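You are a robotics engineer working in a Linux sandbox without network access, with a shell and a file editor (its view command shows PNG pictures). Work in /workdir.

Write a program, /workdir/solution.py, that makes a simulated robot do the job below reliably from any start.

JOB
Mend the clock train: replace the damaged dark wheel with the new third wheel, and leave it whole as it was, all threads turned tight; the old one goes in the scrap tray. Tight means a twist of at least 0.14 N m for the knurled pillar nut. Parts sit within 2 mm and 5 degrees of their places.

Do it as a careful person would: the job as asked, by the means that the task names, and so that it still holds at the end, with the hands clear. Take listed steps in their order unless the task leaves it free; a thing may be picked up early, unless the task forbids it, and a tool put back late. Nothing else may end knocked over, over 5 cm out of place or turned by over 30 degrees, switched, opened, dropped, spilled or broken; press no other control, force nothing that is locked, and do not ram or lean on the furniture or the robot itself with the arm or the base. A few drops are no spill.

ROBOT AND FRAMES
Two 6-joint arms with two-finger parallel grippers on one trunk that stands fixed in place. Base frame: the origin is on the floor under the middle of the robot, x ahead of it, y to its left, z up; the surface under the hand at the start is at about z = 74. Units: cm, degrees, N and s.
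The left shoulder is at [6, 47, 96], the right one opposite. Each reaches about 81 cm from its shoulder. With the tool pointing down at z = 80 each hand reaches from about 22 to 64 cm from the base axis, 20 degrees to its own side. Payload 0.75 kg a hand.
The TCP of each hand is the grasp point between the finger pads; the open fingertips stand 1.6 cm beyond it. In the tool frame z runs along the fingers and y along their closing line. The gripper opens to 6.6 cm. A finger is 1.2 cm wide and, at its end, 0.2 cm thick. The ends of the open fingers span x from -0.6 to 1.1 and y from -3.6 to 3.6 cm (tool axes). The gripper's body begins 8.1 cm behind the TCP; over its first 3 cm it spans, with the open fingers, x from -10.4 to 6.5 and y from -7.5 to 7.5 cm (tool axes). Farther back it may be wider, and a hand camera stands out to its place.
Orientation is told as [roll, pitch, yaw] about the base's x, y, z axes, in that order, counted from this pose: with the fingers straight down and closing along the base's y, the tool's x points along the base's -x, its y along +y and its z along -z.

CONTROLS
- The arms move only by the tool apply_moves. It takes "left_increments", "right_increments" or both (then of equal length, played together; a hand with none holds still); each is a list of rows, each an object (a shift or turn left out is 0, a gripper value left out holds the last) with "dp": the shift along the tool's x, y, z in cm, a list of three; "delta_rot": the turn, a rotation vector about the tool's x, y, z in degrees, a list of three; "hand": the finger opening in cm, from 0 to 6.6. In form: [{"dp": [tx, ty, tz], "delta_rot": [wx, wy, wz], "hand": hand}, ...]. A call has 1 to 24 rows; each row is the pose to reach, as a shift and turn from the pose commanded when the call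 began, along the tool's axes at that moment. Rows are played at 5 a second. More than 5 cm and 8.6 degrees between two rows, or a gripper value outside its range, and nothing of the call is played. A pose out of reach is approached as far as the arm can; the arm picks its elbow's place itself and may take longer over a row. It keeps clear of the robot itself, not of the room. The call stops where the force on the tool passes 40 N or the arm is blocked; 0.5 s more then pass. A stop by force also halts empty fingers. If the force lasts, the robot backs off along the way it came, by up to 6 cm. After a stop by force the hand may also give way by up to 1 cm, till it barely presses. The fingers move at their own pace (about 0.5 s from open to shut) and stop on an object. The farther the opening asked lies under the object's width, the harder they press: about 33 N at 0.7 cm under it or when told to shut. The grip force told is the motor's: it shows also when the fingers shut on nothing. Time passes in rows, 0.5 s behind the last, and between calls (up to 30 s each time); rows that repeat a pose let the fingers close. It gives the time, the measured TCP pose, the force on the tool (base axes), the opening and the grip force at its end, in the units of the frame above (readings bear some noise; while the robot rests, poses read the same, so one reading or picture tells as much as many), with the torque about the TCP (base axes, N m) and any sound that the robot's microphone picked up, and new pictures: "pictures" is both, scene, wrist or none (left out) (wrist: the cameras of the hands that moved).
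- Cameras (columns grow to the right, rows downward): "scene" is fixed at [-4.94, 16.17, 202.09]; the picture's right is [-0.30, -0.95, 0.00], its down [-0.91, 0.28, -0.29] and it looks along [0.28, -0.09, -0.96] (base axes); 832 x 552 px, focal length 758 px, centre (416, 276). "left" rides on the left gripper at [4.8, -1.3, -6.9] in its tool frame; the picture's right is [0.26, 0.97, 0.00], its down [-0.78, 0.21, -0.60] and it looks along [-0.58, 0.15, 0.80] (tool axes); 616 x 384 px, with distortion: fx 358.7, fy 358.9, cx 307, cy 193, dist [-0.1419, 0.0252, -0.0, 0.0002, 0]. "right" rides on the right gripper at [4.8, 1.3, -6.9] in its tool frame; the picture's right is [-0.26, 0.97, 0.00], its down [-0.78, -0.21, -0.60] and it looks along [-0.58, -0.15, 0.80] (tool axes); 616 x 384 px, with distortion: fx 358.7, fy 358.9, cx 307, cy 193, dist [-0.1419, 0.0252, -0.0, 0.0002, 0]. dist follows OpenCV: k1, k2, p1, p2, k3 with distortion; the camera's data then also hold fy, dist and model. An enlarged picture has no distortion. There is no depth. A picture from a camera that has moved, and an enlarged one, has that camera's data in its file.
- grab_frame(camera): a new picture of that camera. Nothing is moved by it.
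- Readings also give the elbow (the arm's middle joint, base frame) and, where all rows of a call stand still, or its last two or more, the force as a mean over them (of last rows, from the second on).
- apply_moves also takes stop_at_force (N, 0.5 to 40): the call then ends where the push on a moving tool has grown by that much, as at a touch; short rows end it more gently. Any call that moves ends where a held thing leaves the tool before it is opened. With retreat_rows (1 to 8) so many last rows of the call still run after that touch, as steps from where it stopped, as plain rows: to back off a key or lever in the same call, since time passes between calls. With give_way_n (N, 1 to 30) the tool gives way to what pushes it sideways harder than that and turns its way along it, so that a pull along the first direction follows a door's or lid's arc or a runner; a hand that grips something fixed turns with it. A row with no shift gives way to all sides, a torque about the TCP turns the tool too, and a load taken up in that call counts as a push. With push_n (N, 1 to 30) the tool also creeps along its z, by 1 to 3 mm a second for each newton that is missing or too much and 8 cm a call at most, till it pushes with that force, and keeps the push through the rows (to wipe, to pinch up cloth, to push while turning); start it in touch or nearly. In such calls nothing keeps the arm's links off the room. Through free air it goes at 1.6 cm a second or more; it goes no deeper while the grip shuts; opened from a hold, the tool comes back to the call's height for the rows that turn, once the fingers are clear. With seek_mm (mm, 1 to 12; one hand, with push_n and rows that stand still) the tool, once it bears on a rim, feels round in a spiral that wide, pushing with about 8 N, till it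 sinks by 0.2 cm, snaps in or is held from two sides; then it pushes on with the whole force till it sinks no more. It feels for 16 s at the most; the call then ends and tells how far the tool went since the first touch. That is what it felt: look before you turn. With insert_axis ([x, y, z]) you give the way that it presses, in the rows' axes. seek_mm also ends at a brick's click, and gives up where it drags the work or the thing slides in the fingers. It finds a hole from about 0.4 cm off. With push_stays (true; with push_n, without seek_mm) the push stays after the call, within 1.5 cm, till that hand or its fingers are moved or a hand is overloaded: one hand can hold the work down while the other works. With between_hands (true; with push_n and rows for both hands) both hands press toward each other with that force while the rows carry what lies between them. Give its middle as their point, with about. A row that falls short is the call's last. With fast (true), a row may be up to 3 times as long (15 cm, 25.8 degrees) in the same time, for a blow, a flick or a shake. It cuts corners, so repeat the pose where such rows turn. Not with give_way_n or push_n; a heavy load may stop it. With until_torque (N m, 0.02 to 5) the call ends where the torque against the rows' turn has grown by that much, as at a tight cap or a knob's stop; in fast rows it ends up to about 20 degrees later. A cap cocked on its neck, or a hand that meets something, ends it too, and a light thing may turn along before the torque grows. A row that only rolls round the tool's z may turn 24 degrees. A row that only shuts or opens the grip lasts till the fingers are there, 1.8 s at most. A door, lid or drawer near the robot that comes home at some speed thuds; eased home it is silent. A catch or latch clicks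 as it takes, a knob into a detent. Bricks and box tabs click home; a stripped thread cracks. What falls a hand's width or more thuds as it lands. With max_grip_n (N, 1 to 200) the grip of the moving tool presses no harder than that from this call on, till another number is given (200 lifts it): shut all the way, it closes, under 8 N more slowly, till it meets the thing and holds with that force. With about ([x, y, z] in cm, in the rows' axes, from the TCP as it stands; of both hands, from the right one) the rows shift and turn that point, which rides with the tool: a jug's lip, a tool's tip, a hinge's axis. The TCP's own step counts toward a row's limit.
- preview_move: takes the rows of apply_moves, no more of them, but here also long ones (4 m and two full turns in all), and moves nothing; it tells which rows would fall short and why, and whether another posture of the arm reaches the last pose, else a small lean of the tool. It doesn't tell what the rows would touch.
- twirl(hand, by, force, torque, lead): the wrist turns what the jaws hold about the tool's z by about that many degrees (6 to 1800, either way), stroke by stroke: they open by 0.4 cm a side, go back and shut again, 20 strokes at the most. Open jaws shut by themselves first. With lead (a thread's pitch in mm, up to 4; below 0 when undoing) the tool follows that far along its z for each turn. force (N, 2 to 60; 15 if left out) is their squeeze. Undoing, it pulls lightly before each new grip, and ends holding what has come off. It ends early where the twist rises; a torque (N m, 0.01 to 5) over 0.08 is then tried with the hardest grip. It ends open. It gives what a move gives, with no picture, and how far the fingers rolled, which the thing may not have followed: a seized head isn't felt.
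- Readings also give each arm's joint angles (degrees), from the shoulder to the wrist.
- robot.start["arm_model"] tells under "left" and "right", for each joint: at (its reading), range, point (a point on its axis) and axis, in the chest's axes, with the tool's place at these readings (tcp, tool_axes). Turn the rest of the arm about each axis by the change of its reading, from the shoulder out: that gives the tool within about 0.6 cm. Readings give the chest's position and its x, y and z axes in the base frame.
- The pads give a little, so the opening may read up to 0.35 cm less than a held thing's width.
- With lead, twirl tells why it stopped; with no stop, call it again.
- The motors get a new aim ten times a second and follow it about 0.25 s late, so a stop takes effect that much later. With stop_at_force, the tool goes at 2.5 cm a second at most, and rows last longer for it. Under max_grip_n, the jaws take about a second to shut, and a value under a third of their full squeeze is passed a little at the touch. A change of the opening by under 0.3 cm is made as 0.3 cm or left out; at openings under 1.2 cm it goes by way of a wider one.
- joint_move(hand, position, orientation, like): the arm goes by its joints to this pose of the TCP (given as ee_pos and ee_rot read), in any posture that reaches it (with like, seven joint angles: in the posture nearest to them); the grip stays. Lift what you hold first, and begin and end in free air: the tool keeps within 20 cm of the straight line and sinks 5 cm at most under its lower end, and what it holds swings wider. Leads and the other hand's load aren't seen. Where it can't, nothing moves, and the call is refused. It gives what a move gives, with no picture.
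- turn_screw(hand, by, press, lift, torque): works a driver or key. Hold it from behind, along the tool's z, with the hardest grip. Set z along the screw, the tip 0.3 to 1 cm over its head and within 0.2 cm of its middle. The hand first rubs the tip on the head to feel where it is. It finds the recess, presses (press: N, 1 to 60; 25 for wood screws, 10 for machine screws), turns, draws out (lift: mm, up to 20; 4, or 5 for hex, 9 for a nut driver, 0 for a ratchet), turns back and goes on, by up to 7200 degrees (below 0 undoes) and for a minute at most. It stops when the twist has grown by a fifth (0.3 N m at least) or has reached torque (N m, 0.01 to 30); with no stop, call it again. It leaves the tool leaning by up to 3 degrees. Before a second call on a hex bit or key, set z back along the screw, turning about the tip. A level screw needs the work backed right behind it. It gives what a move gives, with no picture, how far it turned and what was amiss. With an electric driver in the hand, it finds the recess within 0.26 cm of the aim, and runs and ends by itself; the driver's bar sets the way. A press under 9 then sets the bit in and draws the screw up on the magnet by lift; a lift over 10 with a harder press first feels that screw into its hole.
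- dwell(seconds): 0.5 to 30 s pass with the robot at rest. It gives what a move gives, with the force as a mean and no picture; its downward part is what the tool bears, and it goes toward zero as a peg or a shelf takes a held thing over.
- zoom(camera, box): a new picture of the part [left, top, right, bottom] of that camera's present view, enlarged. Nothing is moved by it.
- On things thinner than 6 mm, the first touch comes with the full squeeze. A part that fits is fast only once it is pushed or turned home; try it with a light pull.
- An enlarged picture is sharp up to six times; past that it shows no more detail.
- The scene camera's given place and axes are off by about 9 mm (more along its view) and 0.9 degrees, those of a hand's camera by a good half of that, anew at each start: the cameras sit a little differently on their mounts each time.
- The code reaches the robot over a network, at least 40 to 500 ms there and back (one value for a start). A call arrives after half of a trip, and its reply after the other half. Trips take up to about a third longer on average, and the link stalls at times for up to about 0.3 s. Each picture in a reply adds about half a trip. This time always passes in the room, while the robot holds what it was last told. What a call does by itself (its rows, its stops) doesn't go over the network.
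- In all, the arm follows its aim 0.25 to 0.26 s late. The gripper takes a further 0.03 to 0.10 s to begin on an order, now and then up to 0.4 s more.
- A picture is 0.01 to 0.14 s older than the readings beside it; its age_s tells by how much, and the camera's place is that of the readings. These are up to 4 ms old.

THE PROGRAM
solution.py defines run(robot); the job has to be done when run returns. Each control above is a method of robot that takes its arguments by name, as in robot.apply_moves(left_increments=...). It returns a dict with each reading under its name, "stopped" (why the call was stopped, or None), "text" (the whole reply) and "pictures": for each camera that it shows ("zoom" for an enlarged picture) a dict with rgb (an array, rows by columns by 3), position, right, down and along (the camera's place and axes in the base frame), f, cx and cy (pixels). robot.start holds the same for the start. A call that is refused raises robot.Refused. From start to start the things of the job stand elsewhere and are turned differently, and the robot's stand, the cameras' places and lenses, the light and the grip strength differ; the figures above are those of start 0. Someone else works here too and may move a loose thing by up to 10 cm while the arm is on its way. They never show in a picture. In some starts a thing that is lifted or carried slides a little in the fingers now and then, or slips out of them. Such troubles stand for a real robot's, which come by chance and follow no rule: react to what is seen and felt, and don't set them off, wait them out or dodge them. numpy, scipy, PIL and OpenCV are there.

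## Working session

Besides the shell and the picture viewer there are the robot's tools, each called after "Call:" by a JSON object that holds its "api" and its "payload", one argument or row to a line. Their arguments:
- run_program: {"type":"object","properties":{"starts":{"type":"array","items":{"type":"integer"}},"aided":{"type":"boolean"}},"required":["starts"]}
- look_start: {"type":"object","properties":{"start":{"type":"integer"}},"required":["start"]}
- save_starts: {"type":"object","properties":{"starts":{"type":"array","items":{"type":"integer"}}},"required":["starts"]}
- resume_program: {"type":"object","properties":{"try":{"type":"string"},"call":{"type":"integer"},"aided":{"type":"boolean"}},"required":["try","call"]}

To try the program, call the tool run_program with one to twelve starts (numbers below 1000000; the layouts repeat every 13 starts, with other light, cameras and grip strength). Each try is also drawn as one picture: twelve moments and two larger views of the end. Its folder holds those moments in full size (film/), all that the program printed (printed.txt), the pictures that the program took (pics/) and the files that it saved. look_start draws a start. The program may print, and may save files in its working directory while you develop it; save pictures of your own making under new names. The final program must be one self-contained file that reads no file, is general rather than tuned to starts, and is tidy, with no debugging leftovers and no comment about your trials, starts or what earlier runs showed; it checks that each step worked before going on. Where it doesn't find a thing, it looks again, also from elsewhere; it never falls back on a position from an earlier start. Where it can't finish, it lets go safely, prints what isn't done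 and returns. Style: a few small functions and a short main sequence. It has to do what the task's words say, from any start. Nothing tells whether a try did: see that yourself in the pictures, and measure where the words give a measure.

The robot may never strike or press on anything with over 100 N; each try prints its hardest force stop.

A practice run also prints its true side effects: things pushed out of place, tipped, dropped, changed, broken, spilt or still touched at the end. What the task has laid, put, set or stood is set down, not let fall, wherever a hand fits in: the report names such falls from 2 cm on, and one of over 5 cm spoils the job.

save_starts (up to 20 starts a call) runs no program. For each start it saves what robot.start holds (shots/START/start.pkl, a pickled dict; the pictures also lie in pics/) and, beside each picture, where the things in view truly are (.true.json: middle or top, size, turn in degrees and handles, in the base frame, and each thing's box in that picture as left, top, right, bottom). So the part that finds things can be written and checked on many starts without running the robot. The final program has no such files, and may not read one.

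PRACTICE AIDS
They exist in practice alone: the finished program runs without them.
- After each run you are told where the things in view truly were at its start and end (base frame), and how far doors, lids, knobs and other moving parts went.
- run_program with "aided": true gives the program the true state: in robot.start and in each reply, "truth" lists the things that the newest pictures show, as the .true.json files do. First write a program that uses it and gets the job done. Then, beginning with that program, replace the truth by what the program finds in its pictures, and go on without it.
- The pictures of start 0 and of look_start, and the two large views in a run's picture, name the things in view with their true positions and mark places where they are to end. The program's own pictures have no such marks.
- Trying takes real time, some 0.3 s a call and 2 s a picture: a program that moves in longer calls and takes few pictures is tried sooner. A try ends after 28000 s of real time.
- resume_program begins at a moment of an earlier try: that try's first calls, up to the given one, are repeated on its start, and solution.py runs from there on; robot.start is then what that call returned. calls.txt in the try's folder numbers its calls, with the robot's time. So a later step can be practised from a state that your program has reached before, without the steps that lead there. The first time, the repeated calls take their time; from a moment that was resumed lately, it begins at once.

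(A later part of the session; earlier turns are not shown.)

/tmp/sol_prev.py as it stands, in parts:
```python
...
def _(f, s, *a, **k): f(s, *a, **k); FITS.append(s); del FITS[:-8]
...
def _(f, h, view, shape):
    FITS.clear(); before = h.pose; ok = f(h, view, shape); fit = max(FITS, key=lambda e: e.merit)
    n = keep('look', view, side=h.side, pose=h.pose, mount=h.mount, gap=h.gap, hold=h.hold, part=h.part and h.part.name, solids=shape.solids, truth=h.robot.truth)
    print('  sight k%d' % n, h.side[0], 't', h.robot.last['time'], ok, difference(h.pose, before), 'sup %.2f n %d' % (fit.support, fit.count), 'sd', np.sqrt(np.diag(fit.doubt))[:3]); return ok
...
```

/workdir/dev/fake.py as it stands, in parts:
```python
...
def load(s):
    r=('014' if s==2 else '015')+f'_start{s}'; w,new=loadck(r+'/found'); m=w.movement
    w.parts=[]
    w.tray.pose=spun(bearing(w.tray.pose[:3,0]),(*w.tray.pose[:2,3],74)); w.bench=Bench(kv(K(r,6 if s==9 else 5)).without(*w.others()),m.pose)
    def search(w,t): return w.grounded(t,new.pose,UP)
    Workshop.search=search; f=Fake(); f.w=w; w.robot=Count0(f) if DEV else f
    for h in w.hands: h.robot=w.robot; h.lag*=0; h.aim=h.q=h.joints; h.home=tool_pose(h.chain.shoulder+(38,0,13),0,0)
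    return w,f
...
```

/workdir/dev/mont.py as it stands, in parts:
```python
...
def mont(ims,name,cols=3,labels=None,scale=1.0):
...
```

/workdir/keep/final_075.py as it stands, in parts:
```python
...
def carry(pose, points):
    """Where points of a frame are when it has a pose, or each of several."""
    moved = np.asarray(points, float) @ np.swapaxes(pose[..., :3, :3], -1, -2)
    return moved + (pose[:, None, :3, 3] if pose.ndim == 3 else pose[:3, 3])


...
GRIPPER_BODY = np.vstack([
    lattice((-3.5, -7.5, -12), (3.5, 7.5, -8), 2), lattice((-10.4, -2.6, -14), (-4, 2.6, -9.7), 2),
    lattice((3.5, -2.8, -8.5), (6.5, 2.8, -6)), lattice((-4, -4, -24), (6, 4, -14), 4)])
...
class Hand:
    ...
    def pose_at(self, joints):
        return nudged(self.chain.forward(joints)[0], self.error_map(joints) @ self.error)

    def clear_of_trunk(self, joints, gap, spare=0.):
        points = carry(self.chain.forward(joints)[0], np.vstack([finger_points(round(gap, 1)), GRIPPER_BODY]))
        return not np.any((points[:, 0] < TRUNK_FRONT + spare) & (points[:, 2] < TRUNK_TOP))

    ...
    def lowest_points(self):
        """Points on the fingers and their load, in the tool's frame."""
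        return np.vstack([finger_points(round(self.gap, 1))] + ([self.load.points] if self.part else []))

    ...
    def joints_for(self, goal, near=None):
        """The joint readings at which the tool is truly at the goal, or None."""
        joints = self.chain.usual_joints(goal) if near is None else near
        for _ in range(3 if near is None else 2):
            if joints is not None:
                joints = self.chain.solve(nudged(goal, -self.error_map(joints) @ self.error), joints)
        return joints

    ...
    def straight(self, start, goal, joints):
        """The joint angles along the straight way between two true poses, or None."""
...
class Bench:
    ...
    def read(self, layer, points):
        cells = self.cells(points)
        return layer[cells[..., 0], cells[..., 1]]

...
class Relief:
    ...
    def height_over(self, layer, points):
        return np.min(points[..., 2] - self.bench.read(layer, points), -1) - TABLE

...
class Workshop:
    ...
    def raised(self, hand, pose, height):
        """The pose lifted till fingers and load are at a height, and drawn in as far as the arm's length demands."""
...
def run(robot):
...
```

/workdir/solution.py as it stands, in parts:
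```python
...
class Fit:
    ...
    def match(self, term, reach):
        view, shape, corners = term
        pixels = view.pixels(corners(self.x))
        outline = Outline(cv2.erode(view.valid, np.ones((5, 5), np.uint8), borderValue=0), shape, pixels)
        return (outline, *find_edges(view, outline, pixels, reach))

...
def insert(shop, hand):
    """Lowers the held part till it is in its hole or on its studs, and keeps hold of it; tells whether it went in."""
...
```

Call:
{"api": "run_program", "payload": {
  "starts": [248,249,250,251,252,253,254,255,256,257,258,259]
}}

```text
start 248: the program ran to its end; ended at 810 s after 387 calls; force stops 0; side effects: none; picture: runs/075_start248/film.png
truly, at the start (base frame, cm): spring barrel middle [38.5, 8.2, 78.9], turned -90.0 degrees; centre wheel middle [38.5, 4.5, 78.9], turned -90.0 degrees; third wheel middle [46.3, -2.5, 75.8], turned 167.0 degrees; escape wheel middle [38.5, -1.6, 78.9], turned -90.0 degrees; train bridge middle [38.5, 4.0, 81.8], turned -90.0 degrees; knurled pillar nut middle [38.5, 12.7, 82.7], turned -90.0 degrees; knurled pillar nut middle [38.5, -4.7, 82.7], turned -90.0 degrees; damaged dark wheel middle [38.5, 1.2, 78.9], turned -90.0 degrees; scrap top [35.5, -16.5, 74.4], turned -90.0 degrees; scrap tray middle [35.5, -16.5, 75.2], turned -90.0 degrees; wheel block middle [36.0, 23.0, 75.0], turned -90.0 degrees
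truly, at the end (base frame, cm): spring barrel middle [38.5, 8.2, 78.9], turned -90.0 degrees; centre wheel middle [38.5, 4.5, 78.9], turned -90.0 degrees; third wheel middle [38.5, 1.3, 78.9], turned -93.0 degrees; escape wheel middle [38.5, -1.6, 78.9], turned -47.0 degrees; train bridge middle [38.5, 4.0, 81.8], turned -90.0 degrees; knurled pillar nut middle [38.5, 12.7, 82.7], turned -59.0 degrees; knurled pillar nut middle [38.5, -4.7, 82.7], turned -17.0 degrees; damaged dark wheel middle [35.7, -16.5, 76.1], turned -130.0 degrees; scrap top [35.5, -16.5, 74.4], turned -90.0 degrees; glazed clock bezel middle [42.0, 54.5, 74.7], turned -90.0 degrees; long clock hand middle [25.9, 49.0, 76.0], turned -90.0 degrees; hour stud middle [27.9, 59.8, 76.1], turned -90.0 degrees; sweep hand middle [25.5, 43.5, 76.1], turned -90.0 degrees; short clock hand middle [25.0, 54.5, 76.0], turned -90.0 degrees; hands board middle [25.7, 53.0, 75.0], turned -90.0 degrees; hour stud middle [23.5, 59.8, 76.1], turned -90.0 degrees

start 249: the program ran to its end; ended at 970 s after 520 calls; force stops 0; side effects: none; picture: runs/075_start249/film.png
truly, at the start (base frame, cm): spring barrel middle [54.2, -7.3, 78.9], turned -135.0 degrees; centre wheel middle [51.6, -9.9, 78.9], turned -135.0 degrees; third wheel middle [50.6, 18.2, 75.7], turned 56.0 degrees; escape wheel middle [47.3, -14.2, 78.9], turned -135.0 degrees; train bridge middle [51.3, -10.3, 81.8], turned -135.0 degrees; knurled pillar nut middle [57.4, -4.1, 82.7], turned -135.0 degrees; knurled pillar nut middle [45.1, -16.4, 82.7], turned -135.0 degrees; damaged dark wheel middle [49.3, -12.2, 78.9], turned -135.0 degrees; scrap top [34.6, -22.6, 74.4], turned -135.0 degrees; scrap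 tray middle [34.6, -22.6, 75.2], turned -135.0 degrees; wheel block middle [55.6, 10.5, 75.0], turned -129.0 degrees; leaflet middle [72.5, -24.0, 87.3], turned -151.0 degrees
truly, at the end (base frame, cm): spring barrel middle [54.2, -7.3, 78.9], turned -135.0 degrees; centre wheel middle [51.6, -9.9, 78.9], turned -135.0 degrees; third wheel middle [49.3, -12.2, 78.9], turned -2.0 degrees; escape wheel middle [47.3, -14.2, 78.9], turned -42.0 degrees; train bridge middle [51.3, -10.2, 81.8], turned -135.0 degrees; knurled pillar nut middle [57.4, -4.1, 82.7], turned -52.0 degrees; knurled pillar nut middle [45.1, -16.4, 82.7], turned -100.0 degrees; damaged dark wheel middle [35.1, -22.5, 76.1], turned -90.0 degrees; scrap top [34.7, -22.6, 74.4], turned -135.0 degrees; scrap tray middle [34.7, -22.6, 75.2], turned -135.0 degrees

start 250: the program ran to its end; ended at 1027 s after 490 calls; force stops 0; side effects: none; picture: runs/075_start250/film.png
truly, at the start (base frame, cm): spring barrel middle [54.2, -7.3, 78.9], turned -135.0 degrees; centre wheel middle [51.6, -9.9, 78.9], turned -135.0 degrees; third wheel middle [49.4, 7.2, 75.7], turned -51.0 degrees; escape wheel middle [47.3, -14.2, 78.9], turned -135.0 degrees; train bridge middle [51.3, -10.3, 81.8], turned -135.0 degrees; knurled pillar nut middle [57.4, -4.1, 82.7], turned -135.0 degrees; knurled pillar nut middle [45.1, -16.4, 82.7], turned -135.0 degrees; damaged dark wheel middle [49.3, -12.2, 78.9], turned -135.0 degrees; scrap top [34.6, -22.6, 74.4], turned -135.0 degrees; scrap tray middle [34.6, -22.6, 75.2], turned -135.0 degrees; leaflet middle [69.8, -27.8, 87.3], turned -116.0 degrees; wheel block middle [62.9, 4.9, 75.0], turned -135.0 degrees
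truly, at the end (base frame, cm): spring barrel middle [54.2, -7.3, 78.9], turned -135.0 degrees; centre wheel middle [51.6, -9.9, 78.9], turned -135.0 degrees; third wheel middle [49.3, -12.2, 78.9], turned 4.0 degrees; escape wheel middle [47.3, -14.2, 78.9], turned 160.0 degrees; train bridge middle [51.3, -10.3, 81.8], turned -135.0 degrees; knurled pillar nut middle [57.4, -4.1, 82.7], turned -132.0 degrees; knurled pillar nut middle [45.1, -16.4, 82.7], turned -92.0 degrees; damaged dark wheel middle [34.6, -22.6, 76.1], turned -90.0 degrees; scrap top [34.6, -22.6, 74.4], turned -135.0 degrees; leaflet middle [69.8, -27.8, 87.3], turned -116.0 degrees; scrap tray middle [34.6, -22.6, 75.2], turned -135.0 degrees

start 251: the program ran to its end; ended at 713 s after 377 calls; force stops 0; side effects: none; picture: runs/075_start251/film.png
truly, at the start (base frame, cm): spring barrel middle [38.5, 8.2, 78.9], turned -90.0 degrees; centre wheel middle [38.5, 4.5, 78.9], turned -90.0 degrees; third wheel middle [28.4, 9.8, 75.7], turned 100.0 degrees; escape wheel middle [38.5, -1.6, 78.9], turned -90.0 degrees; train bridge middle [38.5, 4.0, 81.8], turned -90.0 degrees; knurled pillar nut middle [38.5, 12.7, 82.7], turned -90.0 degrees; knurled pillar nut middle [38.5, -4.7, 82.7], turned -90.0 degrees; damaged dark wheel middle [38.5, 1.2, 78.9], turned -90.0 degrees; scrap top [42.8, -13.3, 74.4], turned -91.0 degrees; wheel block middle [36.0, 23.0, 75.0], turned -90.0 degrees; scrap tray middle [42.8, -13.3, 75.2], turned -91.0 degrees; leaflet middle [66.9, 10.4, 87.3], turned -98.0 degrees; sweep hand middle [25.5, 43.5, 76.1], turned -90.0 degrees
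truly, at the end (base frame, cm): spring barrel middle [38.5, 8.2, 78.9], turned -90.0 degrees; centre wheel middle [38.5, 4.5, 78.9], turned -90.0 degrees; third wheel middle [38.5, 1.2, 78.9], turned 27.0 degrees; escape wheel middle [38.5, -1.6, 78.9], turned -26.0 degrees; train bridge middle [38.5, 4.0, 81.8], turned -90.0 degrees; knurled pillar nut middle [38.5, 12.7, 82.7], turned -44.0 degrees; knurled pillar nut middle [38.5, -4.7, 82.7], turned -23.0 degrees; damaged dark wheel middle [43.2, -12.9, 76.1], turned 155.0 degrees; scrap top [42.8, -13.3, 74.4], turned -91.0 degrees; glazed clock bezel middle [42.0, 54.5, 74.7], turned -90.0 degrees; long clock hand middle [25.9, 49.0, 76.0], turned -90.0 degrees; sweep hand middle [25.5, 43.5, 76.1], turned -90.0 degrees; hour stud middle [27.9, 59.8, 76.1], turned -90.0 degrees; short clock hand middle [25.0, 54.5, 76.0], turned -90.0 degrees; hands board middle [25.7, 53.0, 75.0], turned -90.0 degrees; wheel block middle [36.0, 23.0, 75.0], turned -90.0 degrees

start 252: the program ran to its end; ended at 803 s after 398 calls; force stops 0; side effects: none; picture: runs/075_start252/film.png
truly, at the start (base frame, cm): spring barrel middle [38.5, -1.8, 78.9], turned -90.0 degrees; centre wheel middle [38.5, -5.5, 78.9], turned -90.0 degrees; third wheel middle [33.7, 23.4, 75.7], turned 78.0 degrees; escape wheel middle [38.5, -11.6, 78.9], turned -90.0 degrees; train bridge middle [38.5, -6.0, 81.8], turned -90.0 degrees; knurled pillar nut middle [38.5, 2.7, 82.7], turned -90.0 degrees; knurled pillar nut middle [38.5, -14.7, 82.7], turned -90.0 degrees; damaged dark wheel middle [38.5, -8.8, 78.9], turned -90.0 degrees; scrap top [35.5, -26.5, 74.4], turned -90.0 degrees; wheel block middle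 [36.0, 13.0, 75.0], turned -90.0 degrees; scrap tray middle [35.5, -26.5, 75.2], turned -90.0 degrees; sweep hand middle [25.5, 33.5, 76.1], turned -90.0 degrees; leaflet middle [65.5, -8.2, 87.3], turned -99.0 degrees; long clock hand middle [25.9, 39.0, 76.0], turned -90.0 degrees; hands board middle [25.7, 43.0, 75.0], turned -90.0 degrees; short clock hand middle [25.0, 44.5, 76.0], turned -90.0 degrees
truly, at the end (base frame, cm): spring barrel middle [38.5, -1.8, 78.9], turned -90.0 degrees; centre wheel middle [38.5, -5.5, 78.9], turned -90.0 degrees; third wheel middle [38.5, -8.7, 78.9], turned -10.0 degrees; escape wheel middle [38.5, -11.6, 78.9], turned -71.0 degrees; train bridge middle [38.5, -6.0, 81.8], turned -90.0 degrees; knurled pillar nut middle [38.5, 2.7, 82.7], turned -63.0 degrees; knurled pillar nut middle [38.5, -14.7, 82.7], turned -114.0 degrees; damaged dark wheel middle [35.7, -23.9, 76.1], turned 131.0 degrees; scrap top [35.5, -26.5, 74.4], turned -90.0 degrees; glazed clock bezel middle [42.0, 44.5, 74.7], turned -90.0 degrees; leaflet middle [66.4, 63.5, 87.3], turned -90.0 degrees; hour stud middle [27.9, 49.8, 76.1], turned -90.0 degrees; wooden clock case middle [42.9, 63.5, 75.1], turned -90.0 degrees; short clock hand middle [25.0, 44.5, 76.0], turned -90.0 degrees; hour stud middle [23.5, 49.8, 76.1], turned -90.0 degrees; long clock hand middle [25.9, 39.0, 76.0], turned -90.0 degrees

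start 253: the program ran to its end; ended at 769 s after 371 calls; force stops 0; side effects: none; picture: runs/075_start253/film.png
truly, at the start (base frame, cm): spring barrel middle [38.5, 8.2, 78.9], turned -90.0 degrees; centre wheel middle [38.5, 4.5, 78.9], turned -90.0 degrees; third wheel middle [47.5, 6.8, 75.7], turned -34.0 degrees; escape wheel middle [38.5, -1.6, 78.9], turned -90.0 degrees; train bridge middle [38.5, 4.0, 81.8], turned -90.0 degrees; knurled pillar nut middle [38.5, 12.7, 82.7], turned -90.0 degrees; knurled pillar nut middle [38.5, -4.7, 82.7], turned -90.0 degrees; damaged dark wheel middle [38.5, 1.2, 78.9], turned -90.0 degrees; scrap top [35.5, -16.5, 74.4], turned -90.0 degrees; wheel block middle [36.0, 23.0, 75.0], turned -90.0 degrees; scrap tray middle [35.5, -16.5, 75.2], turned -90.0 degrees; leaflet middle [67.4, 8.0, 87.3], turned -86.0 degrees; sweep hand middle [25.5, 43.5, 76.1], turned -90.0 degrees; long clock hand middle [25.9, 49.0, 76.0], turned -90.0 degrees
truly, at the end (base frame, cm): spring barrel middle [38.5, 8.2, 78.9], turned -90.0 degrees; centre wheel middle [38.5, 4.5, 78.9], turned -90.0 degrees; third wheel middle [38.5, 1.3, 78.9], turned 42.0 degrees; escape wheel middle [38.5, -1.6, 78.9], turned -162.0 degrees; train bridge middle [38.5, 4.0, 81.8], turned -90.0 degrees; knurled pillar nut middle [38.5, 12.7, 82.7], turned -59.0 degrees; knurled pillar nut middle [38.5, -4.7, 82.7], turned -108.0 degrees; damaged dark wheel middle [35.5, -16.3, 76.1], turned -132.0 degrees; scrap top [35.5, -16.5, 74.4], turned -90.0 degrees; glazed clock bezel middle [42.0, 54.5, 74.7], turned -90.0 degrees; long clock hand middle [25.9, 49.0, 76.0], turned -90.0 degrees; sweep hand middle [25.5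, 43.5, 76.1], turned -90.0 degrees; hour stud middle [27.9, 59.8, 76.1], turned -90.0 degrees; short clock hand middle [25.0, 54.5, 76.0], turned -90.0 degrees; hands board middle [25.7, 53.0, 75.0], turned -90.0 degrees; hour stud middle [23.5, 59.8, 76.1], turned -90.0 degrees

start 254: the program ran to its end; ended at 869 s after 455 calls; force stops 0; side effects: none; picture: runs/075_start254/film.png
truly, at the start (base frame, cm): spring barrel middle [50.7, -10.8, 78.9], turned -135.0 degrees; centre wheel middle [48.1, -13.5, 78.9], turned -135.0 degrees; third wheel middle [42.4, -2.4, 75.7], turned -130.0 degrees; escape wheel middle [43.8, -17.8, 78.9], turned -135.0 degrees; train bridge middle [47.7, -13.8, 81.8], turned -135.0 degrees; knurled pillar nut middle [53.9, -7.6, 82.7], turned -135.0 degrees; knurled pillar nut middle [41.6, -19.9, 82.7], turned -135.0 degrees; damaged dark wheel middle [45.8, -15.8, 78.9], turned -135.0 degrees; scrap top [36.9, -27.3, 74.4], turned 47.0 degrees; scrap tray middle [36.9, -27.3, 75.2], turned 47.0 degrees; wheel block middle [59.4, 1.4, 75.0], turned -135.0 degrees; sweep hand middle [66.5, 23.3, 76.1], turned -135.0 degrees
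truly, at the end (base frame, cm): spring barrel middle [50.7, -10.8, 78.9], turned -135.0 degrees; centre wheel middle [48.1, -13.5, 78.9], turned -135.0 degrees; third wheel middle [45.8, -15.8, 78.9], turned 11.0 degrees; escape wheel middle [43.8, -17.7, 78.9], turned 166.0 degrees; train bridge middle [47.7, -13.8, 81.8], turned -135.0 degrees; knurled pillar nut middle [53.9, -7.6, 82.7], turned -118.0 degrees; knurled pillar nut middle [41.6, -19.9, 82.7], turned -73.0 degrees; damaged dark wheel middle [36.9, -27.3, 76.1], turned 120.0 degrees; scrap top [36.9, -27.3, 74.4], turned 47.0 degrees; scrap tray middle [36.9, -27.3, 75.2], turned 47.0 degrees; leaflet middle [73.2, -25.6, 87.3], turned -136.0 degrees

start 255: the program ran to its end; ended at 1155 s after 594 calls; force stops 0; side effects: none; picture: runs/075_start255/film.png
truly, at the start (base frame, cm): spring barrel middle [50.7, -10.8, 78.9], turned -135.0 degrees; centre wheel middle [48.1, -13.5, 78.9], turned -135.0 degrees; third wheel middle [32.9, -16.9, 75.7], turned -64.0 degrees; escape wheel middle [43.8, -17.7, 78.9], turned -135.0 degrees; train bridge middle [47.7, -13.8, 81.8], turned -135.0 degrees; knurled pillar nut middle [53.9, -7.6, 82.7], turned -135.0 degrees; knurled pillar nut middle [41.6, -19.9, 82.7], turned -135.0 degrees; damaged dark wheel middle [45.8, -15.7, 78.9], turned -135.0 degrees; scrap top [31.1, -26.2, 74.4], turned -135.0 degrees; leaflet middle [59.1, -30.3, 87.3], turned -133.0 degrees; scrap tray middle [31.1, -26.2, 75.2], turned -135.0 degrees; wheel block middle [59.4, 1.4, 75.0], turned -135.0 degrees
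truly, at the end (base frame, cm): spring barrel middle [50.7, -10.8, 78.9], turned -135.0 degrees; centre wheel middle [48.1, -13.4, 78.9], turned -134.0 degrees; third wheel middle [45.8, -15.7, 78.9], turned 144.0 degrees; escape wheel middle [43.8, -17.7, 78.9], turned 166.0 degrees; train bridge middle [47.8, -13.8, 81.8], turned -135.0 degrees; knurled pillar nut middle [53.9, -7.6, 82.7], turned 12.0 degrees; knurled pillar nut middle [41.6, -19.9, 82.7], turned -104.0 degrees; damaged dark wheel middle [31.2, -26.4, 76.2], turned -89.0 degrees; scrap top [31.1, -26.2, 74.4], turned -135.0 degrees; leaflet middle [59.1, -30.3, 87.3], turned -133.0 degrees; scrap tray middle [31.1, -26.2, 75.2], turned -135.0 degrees; sweep hand middle [66.5, 23.3, 76.1], turned -135.0 degrees; long clock hand middle [70.6, 27.0, 76.0], turned -135.0 degrees
Trying again: the right hand finds no free way.
Trying again: the first pillar nut slipped out of the fingers.

start 256: the program ran to its end; ended at 1147 s after 579 calls; force stops 0; side effects: none; picture: runs/075_start256/film.png
truly, at the start (base frame, cm): spring barrel middle [50.7, -10.8, 78.9], turned -135.0 degrees; centre wheel middle [48.1, -13.5, 78.9], turned -135.0 degrees; third wheel middle [38.3, -9.0, 75.7], turned -97.0 degrees; escape wheel middle [43.8, -17.7, 78.9], turned -135.0 degrees; train bridge middle [47.7, -13.8, 81.8], turned -135.0 degrees; knurled pillar nut middle [53.9, -7.6, 82.7], turned -135.0 degrees; knurled pillar nut middle [41.6, -19.9, 82.7], turned -135.0 degrees; damaged dark wheel middle [45.8, -15.7, 78.9], turned -135.0 degrees; scrap top [36.3, -27.9, 74.4], turned 133.0 degrees; scrap tray middle [36.3, -27.9, 75.2], turned 133.0 degrees; wheel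 block middle [59.4, 1.4, 75.0], turned -135.0 degrees; sweep hand middle [66.5, 23.3, 76.1], turned -135.0 degrees
truly, at the end (base frame, cm): spring barrel middle [50.7, -10.8, 78.9], turned -135.0 degrees; centre wheel middle [48.1, -13.5, 78.9], turned -135.0 degrees; third wheel middle [45.8, -15.7, 78.9], turned 5.0 degrees; escape wheel middle [43.8, -17.7, 78.9], turned 167.0 degrees; train bridge middle [47.8, -13.8, 81.8], turned -135.0 degrees; knurled pillar nut middle [53.9, -7.6, 82.7], turned -145.0 degrees; knurled pillar nut middle [41.6, -19.9, 82.7], turned -89.0 degrees; damaged dark wheel middle [36.6, -27.9, 76.1], turned -44.0 degrees; scrap top [36.3, -27.9, 74.4], turned 133.0 degrees; scrap tray middle [36.3, -27.9, 75.2], turned 133.0 degrees
Trying again: the right hand finds no free way.

start 257: the program ran to its end; ended at 1019 s after 552 calls; force stops 0; side effects: none; picture: runs/075_start257/film.png
truly, at the start (base frame, cm): spring barrel middle [54.2, -7.3, 78.9], turned -135.0 degrees; centre wheel middle [51.6, -9.9, 78.9], turned -135.0 degrees; third wheel middle [51.5, 0.7, 75.8], turned 143.0 degrees; escape wheel middle [47.3, -14.2, 78.9], turned -135.0 degrees; train bridge middle [51.3, -10.3, 81.8], turned -135.0 degrees; knurled pillar nut middle [57.4, -4.1, 82.7], turned -135.0 degrees; knurled pillar nut middle [45.1, -16.4, 82.7], turned -135.0 degrees; damaged dark wheel middle [49.3, -12.2, 78.9], turned -135.0 degrees; scrap top [34.6, -22.6, 74.4], turned -135.0 degrees; scrap tray middle [34.6, -22.6, 75.2], turned -135.0 degrees; wheel block middle [62.9, 4.9, 75.0], turned -135.0 degrees; leaflet middle [70.8, -20.6, 87.3], turned -127.0 degrees
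truly, at the end (base frame, cm): spring barrel middle [54.2, -7.3, 78.9], turned -135.0 degrees; centre wheel middle [51.6, -9.9, 78.9], turned -135.0 degrees; third wheel middle [49.3, -12.2, 78.9], turned 116.0 degrees; escape wheel middle [47.3, -14.2, 78.9], turned 176.0 degrees; train bridge middle [51.3, -10.3, 81.8], turned -135.0 degrees; knurled pillar nut middle [57.4, -4.1, 82.7], turned -120.0 degrees; knurled pillar nut middle [45.1, -16.4, 82.7], turned -72.0 degrees; damaged dark wheel middle [35.0, -22.5, 76.1], turned -78.0 degrees; scrap top [34.6, -22.6, 74.4], turned -135.0 degrees; scrap tray middle [34.6, -22.6, 75.2], turned -135.0 degrees

start 258: the program ran to its end; ended at 842 s after 434 calls; force stops 0; side effects: none; picture: runs/075_start258/film.png
truly, at the start (base frame, cm): spring barrel middle [38.5, 8.2, 78.9], turned -90.0 degrees; centre wheel middle [38.5, 4.5, 78.9], turned -90.0 degrees; third wheel middle [43.9, 7.3, 76.9], turned 176.0 degrees; escape wheel middle [38.5, -1.6, 78.9], turned -90.0 degrees; train bridge middle [38.5, 4.0, 81.8], turned -90.0 degrees; knurled pillar nut middle [38.5, 12.7, 82.7], turned -90.0 degrees; knurled pillar nut middle [38.5, -4.7, 82.7], turned -90.0 degrees; damaged dark wheel middle [38.5, 1.2, 78.9], turned -90.0 degrees; scrap top [35.5, -16.5, 74.4], turned -90.0 degrees; scrap tray middle [35.5, -16.5, 75.2], turned -90.0 degrees; wheel block middle [36.0, 23.0, 75.0], turned -90.0 degrees; leaflet middle [62.0, 15.7, 87.3], turned -85.0 degrees; sweep hand middle [25.5, 43.5, 76.1], turned -90.0 degrees
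truly, at the end (base frame, cm): spring barrel middle [38.5, 8.2, 78.9], turned -90.0 degrees; centre wheel middle [38.5, 4.5, 78.9], turned -90.0 degrees; third wheel middle [38.5, 1.2, 78.9], turned -32.0 degrees; escape wheel middle [38.5, -1.6, 78.9], turned -116.0 degrees; train bridge middle [38.5, 4.0, 81.8], turned -90.0 degrees; knurled pillar nut middle [38.5, 12.7, 82.7], turned -13.0 degrees; knurled pillar nut middle [38.5, -4.7, 82.7], turned -44.0 degrees; damaged dark wheel middle [35.4, -16.5, 76.1], turned -116.0 degrees; scrap top [35.5, -16.5, 74.4], turned -90.0 degrees; glazed clock bezel middle [42.0, 54.5, 74.7], turned -90.0 degrees; long clock hand middle [25.9, 49.0, 76.0], turned -90.0 degrees; hour stud middle [27.9, 59.8, 76.1], turned -90.0 degrees; sweep hand middle [25.5, 43.5, 76.1], turned -90.0 degrees; short clock hand middle [25.0, 54.5, 76.0], turned -90.0 degrees; hands board middle [25.7, 53.0, 75.0], turned -90.0 degrees; hour stud middle [23.5, 59.8, 76.1], turned -90.0 degrees

start 259: the program ran to its end; ended at 823 s after 449 calls; force stops 0; side effects: none; picture: runs/075_start259/film.png
truly, at the start (base frame, cm): spring barrel middle [38.5, 8.2, 78.9], turned -90.0 degrees; centre wheel middle [38.5, 4.5, 78.9], turned -90.0 degrees; third wheel middle [48.9, 17.0, 75.7], turned 48.0 degrees; escape wheel middle [38.5, -1.6, 78.9], turned -90.0 degrees; train bridge middle [38.5, 4.0, 81.8], turned -90.0 degrees; knurled pillar nut middle [38.5, 12.7, 82.7], turned -90.0 degrees; knurled pillar nut middle [38.5, -4.7, 82.7], turned -90.0 degrees; damaged dark wheel middle [38.5, 1.2, 78.9], turned -90.0 degrees; scrap top [35.5, -16.5, 74.4], turned -90.0 degrees; scrap tray middle [35.5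, -16.5, 75.2], turned -90.0 degrees; wheel block middle [36.0, 23.0, 75.0], turned -90.0 degrees; leaflet middle [65.9, 5.2, 87.3], turned -97.0 degrees; sweep hand middle [25.5, 43.5, 76.1], turned -90.0 degrees; long clock hand middle [25.9, 49.0, 76.0], turned -90.0 degrees
truly, at the end (base frame, cm): spring barrel middle [38.5, 8.2, 78.9], turned -90.0 degrees; centre wheel middle [38.5, 4.5, 78.9], turned -90.0 degrees; third wheel middle [38.5, 1.3, 78.9], turned 4.0 degrees; escape wheel middle [38.5, -1.6, 78.9], turned 154.0 degrees; train bridge middle [38.5, 4.0, 81.8], turned -90.0 degrees; knurled pillar nut middle [38.5, 12.7, 82.7], turned -28.0 degrees; knurled pillar nut middle [38.5, -4.7, 82.7], turned -29.0 degrees; damaged dark wheel middle [35.6, -16.3, 76.1], turned -130.0 degrees; scrap top [35.5, -16.5, 74.4], turned -90.0 degrees; glazed clock bezel middle [42.0, 54.5, 74.7], turned -90.0 degrees; long clock hand middle [25.9, 49.0, 76.0], turned -90.0 degrees; sweep hand middle [25.5, 43.5, 76.1], turned -90.0 degrees; hour stud middle [27.9, 59.8, 76.1], turned -90.0 degrees; short clock hand middle [25.0, 54.5, 76.0], turned -90.0 degrees; hands board middle [25.7, 53.0, 75.0], turned -90.0 degrees; hour stud middle [23.5, 59.8, 76.1], turned -90.0 degrees
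```

```bash
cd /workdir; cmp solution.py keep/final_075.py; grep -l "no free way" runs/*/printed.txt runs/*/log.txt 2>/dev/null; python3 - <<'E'
import glob,json,sys,re,numpy as np,cv2
sys.path.insert(0,'dev'); from mont import mont
ims=[];lab=[]
for s in range(248,260):
    f=sorted(glob.glob(f'runs/075_start{s}/film/*.png'))[-1]
    im=cv2.imread(f)[...,::-1]
    r,g,b=[im[...,i].astype(float) for i in range(3)]
    m=((r>2.0*g)&(r>2.0*b)&(r>70)).astype(np.uint8)
    n,l,st,c=cv2.connectedComponentsWithStats(cv2.morphologyEx(m,cv2.MORPH_CLOSE,np.ones((7,7),np.uint8)))
    k=1+np.argmax(st[1:,4]); w=max(st[k,2],st[k,3]); half=int(2.3*w)
    crop=cv2.getRectSubPix(np.ascontiguousarray(im),(2*half,2*half),tuple(c[k]))
    ims.append(cv2.resize(crop,(360,360),interpolation=cv2.INTER_CUBIC)); lab.append(s)
mont(ims,'/tmp/ends075.png',4,lab)
def sheet(s,name,cols=11,kinds=('zoom','left','right')):
    ims=[];lab=[]
    for f in sorted(glob.glob(f'runs/075_start{s}/pics/*.png')):
        n,k=re.match(r'(\d+)_(\w+)',f.split('/')[-1]).groups(); n=int(n)
        if k in kinds:
            ims.append(cv2.resize(cv2.imread(f)[...,::-1],(168,108),interpolation=cv2.INTER_AREA)); lab.append('%d %s'%(n,k[0]))
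    mont(ims,name,cols,lab); print(s,len(ims))
sheet(255,'/tmp/s255.png'); sheet(256,'/tmp/s256.png')
E
```

```text
runs/075_start255/printed.txt
runs/075_start256/printed.txt
255 101
256 83
```

View /tmp/ends075.png

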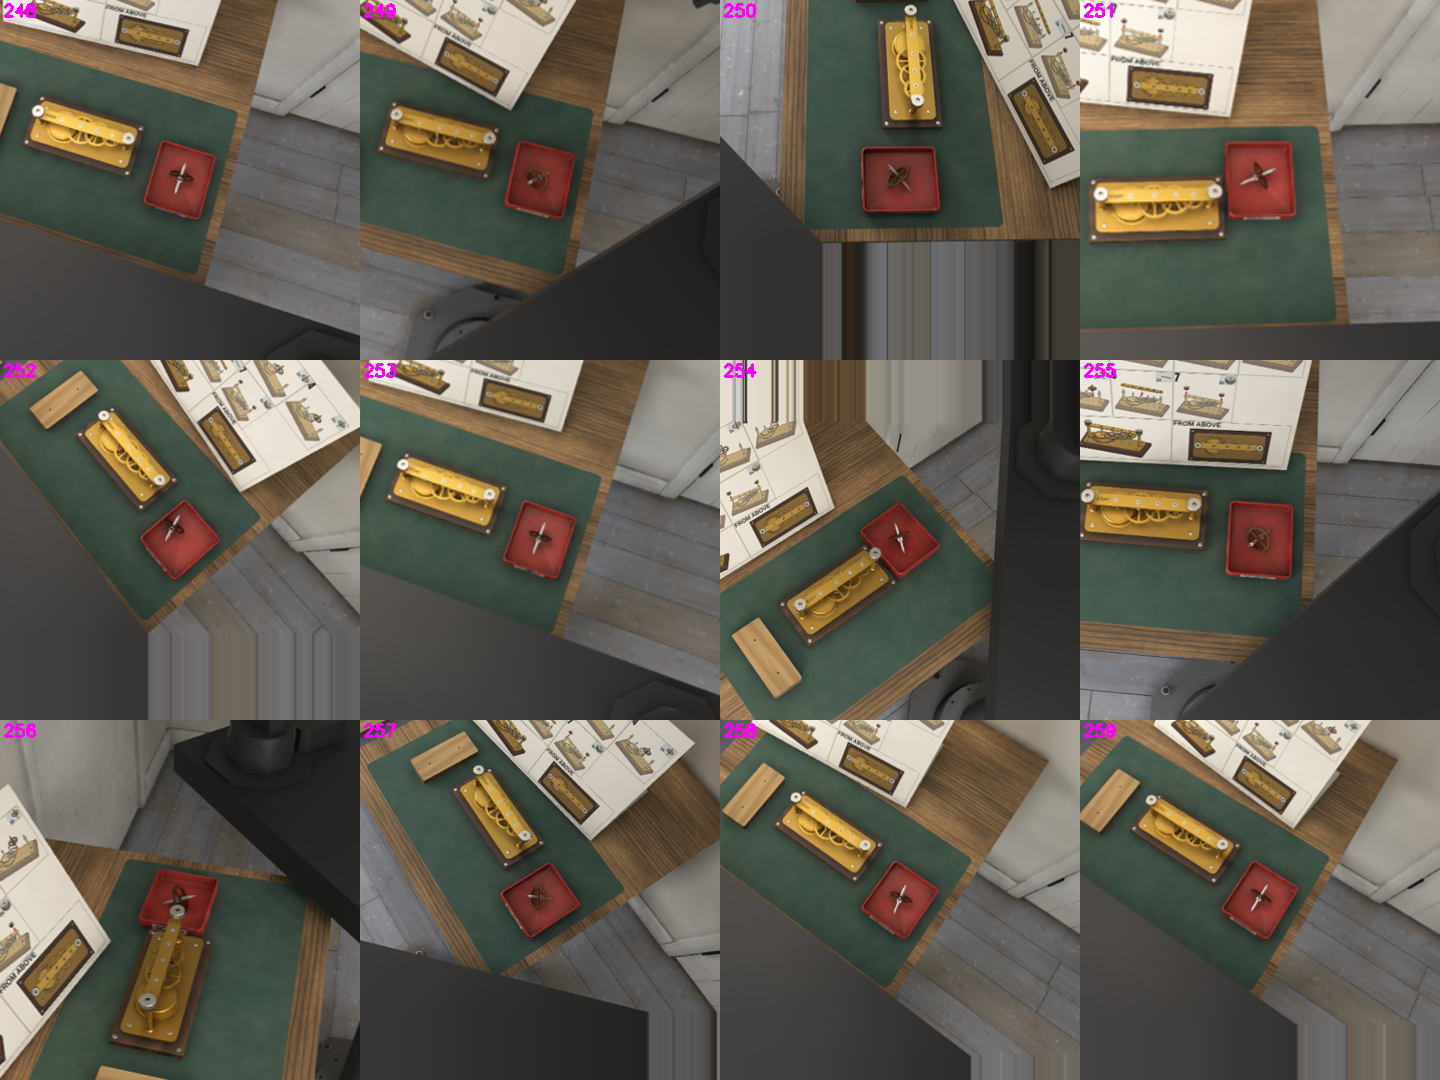

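View /tmp/s256.png

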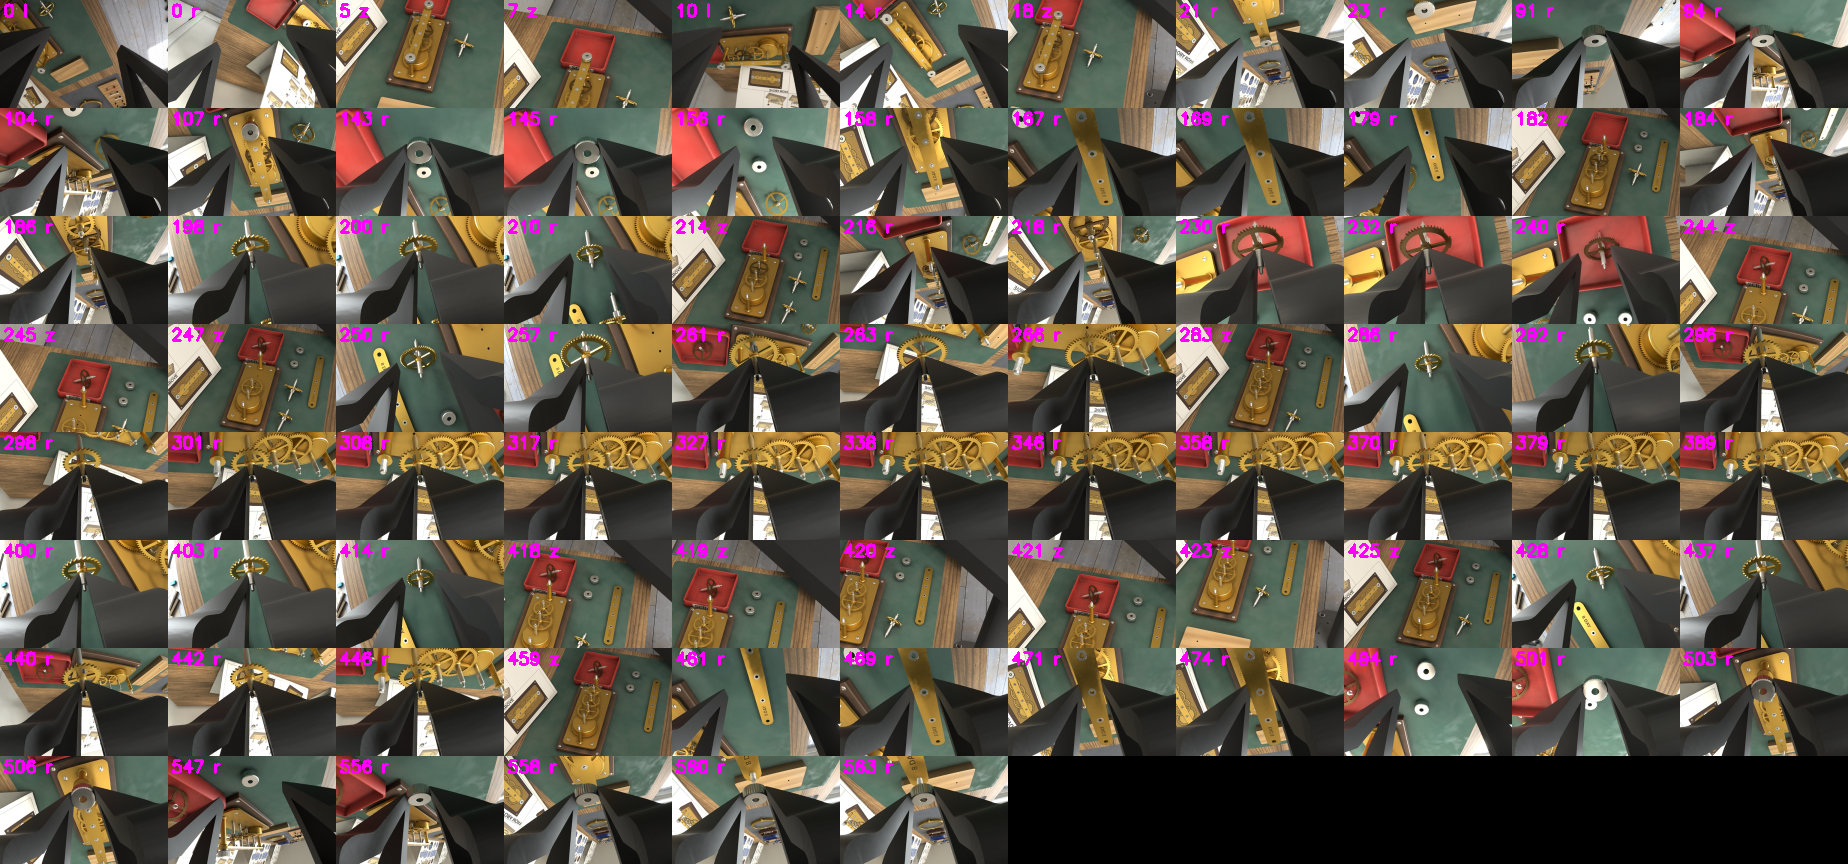

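View /tmp/s255.png

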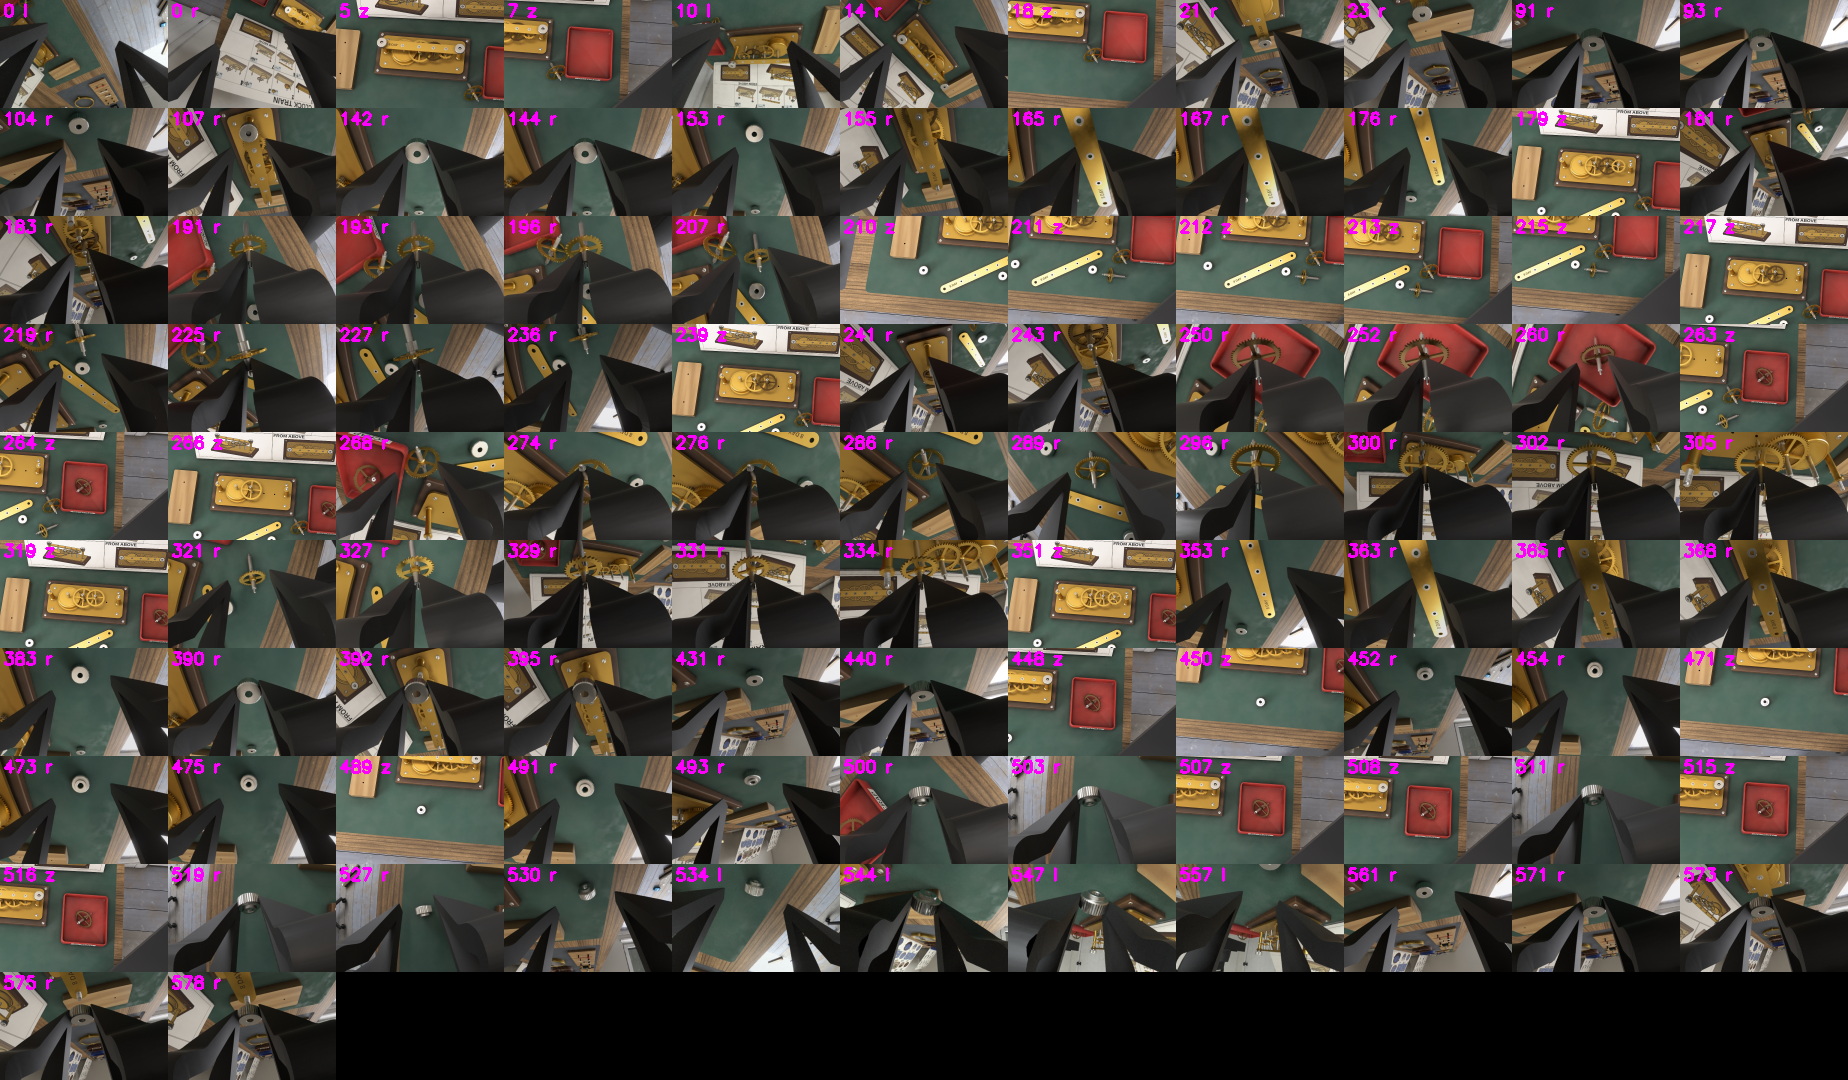

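```bash
cd /workdir && sed -n 392,420p runs/075_start256/calls.txt | tr '\n' ';'; echo; ls runs/075_start256/pics | grep png | awk -F_ '$1>385 && $1<426' | tr '\n' ' '; echo; for n in 389 400 403 414; do cat runs/075_start256/pics/${n}_right.json | cut -c1-170; echo; done
```

```text
392 707.0 s apply_moves;393 708.8 s apply_moves;394 710.1 s apply_moves;395 710.4 s grab_frame;396 716.4 s apply_moves;397 719.5 s apply_moves;398 719.8 s grab_frame;399 722.3 s apply_moves;400 722.6 s grab_frame;401 725.1 s apply_moves;402 726.3 s apply_moves;403 726.5 s grab_frame;404 728.0 s apply_moves;405 729.0 s apply_moves;406 730.1 s apply_moves;407 731.3 s apply_moves;408 732.4 s apply_moves;409 733.6 s apply_moves;410 734.8 s apply_moves;411 735.7 s apply_moves;412 737.5 s apply_moves;413 739.2 s apply_moves;414 743.6 s apply_moves;415 743.9 s grab_frame;416 744.3 s zoom;417 749.1 s apply_moves;418 749.3 s grab_frame;419 751.0 s apply_moves;420 752.6 s apply_moves;
389_right.png 400_right.png 403_right.png 414_right.png 417_scene.png 418_zoom.png 419_zoom.png 420_zoom.png 421_zoom.png 422_scene.png 423_zoom.png 424_scene.png 425_zoom.png 
{"position": [36.91, -14.75, 88.18], "right": [0.4837, 0.8737, 0.0518], "down": [0.4219, -0.2846, 0.8608], "along": [0.7668, -0.3945, -0.5062], "f": 358.7, "cx": 307.0, "

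{"position": [39.16, -9.83, 89.32], "right": [0.3424, -0.9257, -0.1608], "down": [-0.931, -0.3113, -0.1903], "along": [0.1261, 0.2148, -0.9685], "f": 358.7, "cx": 307.0, 

{"position": [39.11, -9.64, 89.06], "right": [0.3514, -0.9209, -0.1687], "down": [-0.9294, -0.3214, -0.1813], "along": [0.1127, 0.2205, -0.9689], "f": 358.7, "cx": 307.0,

{"position": [39.22, -9.66, 89.1], "right": [0.3376, -0.9272, -0.1623], "down": [-0.9333, -0.3072, -0.186], "along": [0.1227, 0.2144, -0.969], "f": 358.7, "cx": 307.0, "c
```

```bash
cd /workdir && cat > /tmp/q2.py <<'E'
import sys; ver=sys.argv[1]; lay_=[int(a) for a in sys.argv[2:]]; sys.argv=['x']
sys.path.insert(0,'/workdir/dev'); import build
build.src=open(ver).read()
src=open('/workdir/dev/fake.py').read().split('for s in [int(a)')[0]
exec(src)
class Done(Exception): pass
def place_is_free(shop,view,part,pose):
    h=shop.busy
    if isinstance(part,Wheel):
        relief=shop.relief(); res=[]
        for height in (86,91,97,103):
            first,second=(shop.raised(h,p,height) for p in (h.pose,h.home))
            up,top=h.straight(h.pose,first,h.joints),h.joints_for(second)
            down=None if top is None else h.straight(second,h.home,top)
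            if not(up and down): res.append('noIK'); continue
            pts=np.vstack([h.lowest_points(),GRIPPER_BODY]); Q=np.linspace(up[-1],top,25)[1:-1]
            c=[relief.height_over(relief.rough,carry(h.pose_at(q),pts)) for q in Q]; t=[h.clear_of_trunk(q,h.gap) for q in Q]
            res.append('%.1f@%d%s'%(min(c),np.argmin(c),'' if all(t) else 'T'))
        out.append(f'[{part.name[:3]} {h.side[0]} '+' '.join(res)+']')
        if part.worn: raise Done
    return True
for s in lay_:
    Workshop=W; w,f=load(s); Workshop=lambda r:w; out=[]
    try: run(f)
    except Done: pass
    print(ver[-10:],s,*[o for o in out if o[0]=='['],flush=True)
E
(python3 /tmp/q2.py keep/final_075.py 0 1 2 3 4 5 6 7 8 9 10 11 12 > /tmp/a.txt 2>&1 &  python3 /tmp/q2.py keep/final_074.py 8 9 > /tmp/b.txt 2>&1; python3 /tmp/q2.py keep/final_069.py 8 9 >> /tmp/b.txt 2>&1; wait); cat /tmp/a.txt /tmp/b.txt
```

```text
nal_075.py 0 [esc l 11.9@3 15.6@2 20.7@2 24.6@13] [dam r -0.2@8 3.1@8 7.3@8 11.1@8]
nal_075.py 1 [esc r 12.2@3 16.2@3 21.1@3 25.2@13] [dam r 9.9@0 14.7@0 20.3@0 noIK]
nal_075.py 2 [esc r 7.5@15 8.7@15 17.0@15 noIK] [dam r 9.4@16 10.8@16 14.4@16 16.2@16]
nal_075.py 3 [esc r 9.7@0 14.5@0 15.5@22 noIK] [dam r 9.7@0 14.5@0 14.7@22 15.0@22]
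nal_075.py 4 [esc l 10.1@3 14.0@3 18.8@3 23.7@3] [dam r 8.8@9 12.9@10 17.3@10 20.5@11]
nal_075.py 5 [esc r 10.2@1 14.8@1 20.4@1 24.8@22] [dam r 9.6@0 14.4@0 20.2@0 24.5@22]
nal_075.py 6 [esc r 12.9@0 17.6@0 21.5@11 24.4@13] [dam r 9.8@0 14.6@0 20.4@0 25.6@11]
nal_075.py 7 [esc r 11.3@0 16.0@3 20.9@6 noIK] [dam r 9.7@0 14.5@0 20.2@0 25.2@11]
nal_075.py 8 [esc r 4.4@19 6.6@20 10.0@20 noIK] [dam r 4.8@18 6.8@19 9.1@19 10.4@19]
nal_075.py 9 [esc r 7.7@15 8.7@15 noIK noIK] [dam r 9.7@0 14.5@0 17.9@22 18.1@22]
nal_075.py 10 [esc r 8.3@16 9.7@16 11.6@17 noIK] [dam r 9.5@16 11.6@17 12.4@22 12.7@22]
nal_075.py 11 [esc l 9.8@0 14.6@0 20.3@0 24.7@13] [dam r 6.8@13 8.7@13 11.0@13 noIK]
nal_075.py 12 [esc l 10.1@0 14.7@0 20.3@0 24.6@13] [dam r 4.3@9 7.6@12 10.3@12 12.1@12]
nal_074.py 8 [esc r 4.4@19 6.6@20 10.0@20 noIK] [dam r 4.8@18 6.8@19 9.1@19 10.4@19]
nal_074.py 9 [esc r 7.7@15 8.7@15 noIK noIK] [dam r 9.7@0 14.5@0 17.9@22 18.1@22]
nal_069.py 8 [esc r 4.4@19 6.6@20 10.0@20 noIK] [dam r 4.8@18 6.8@19 9.1@19 10.4@19]
nal_069.py 9 [esc r 7.7@15 8.7@15 noIK noIK] [dam r 9.7@0 14.5@0 17.9@22 18.1@22]
```

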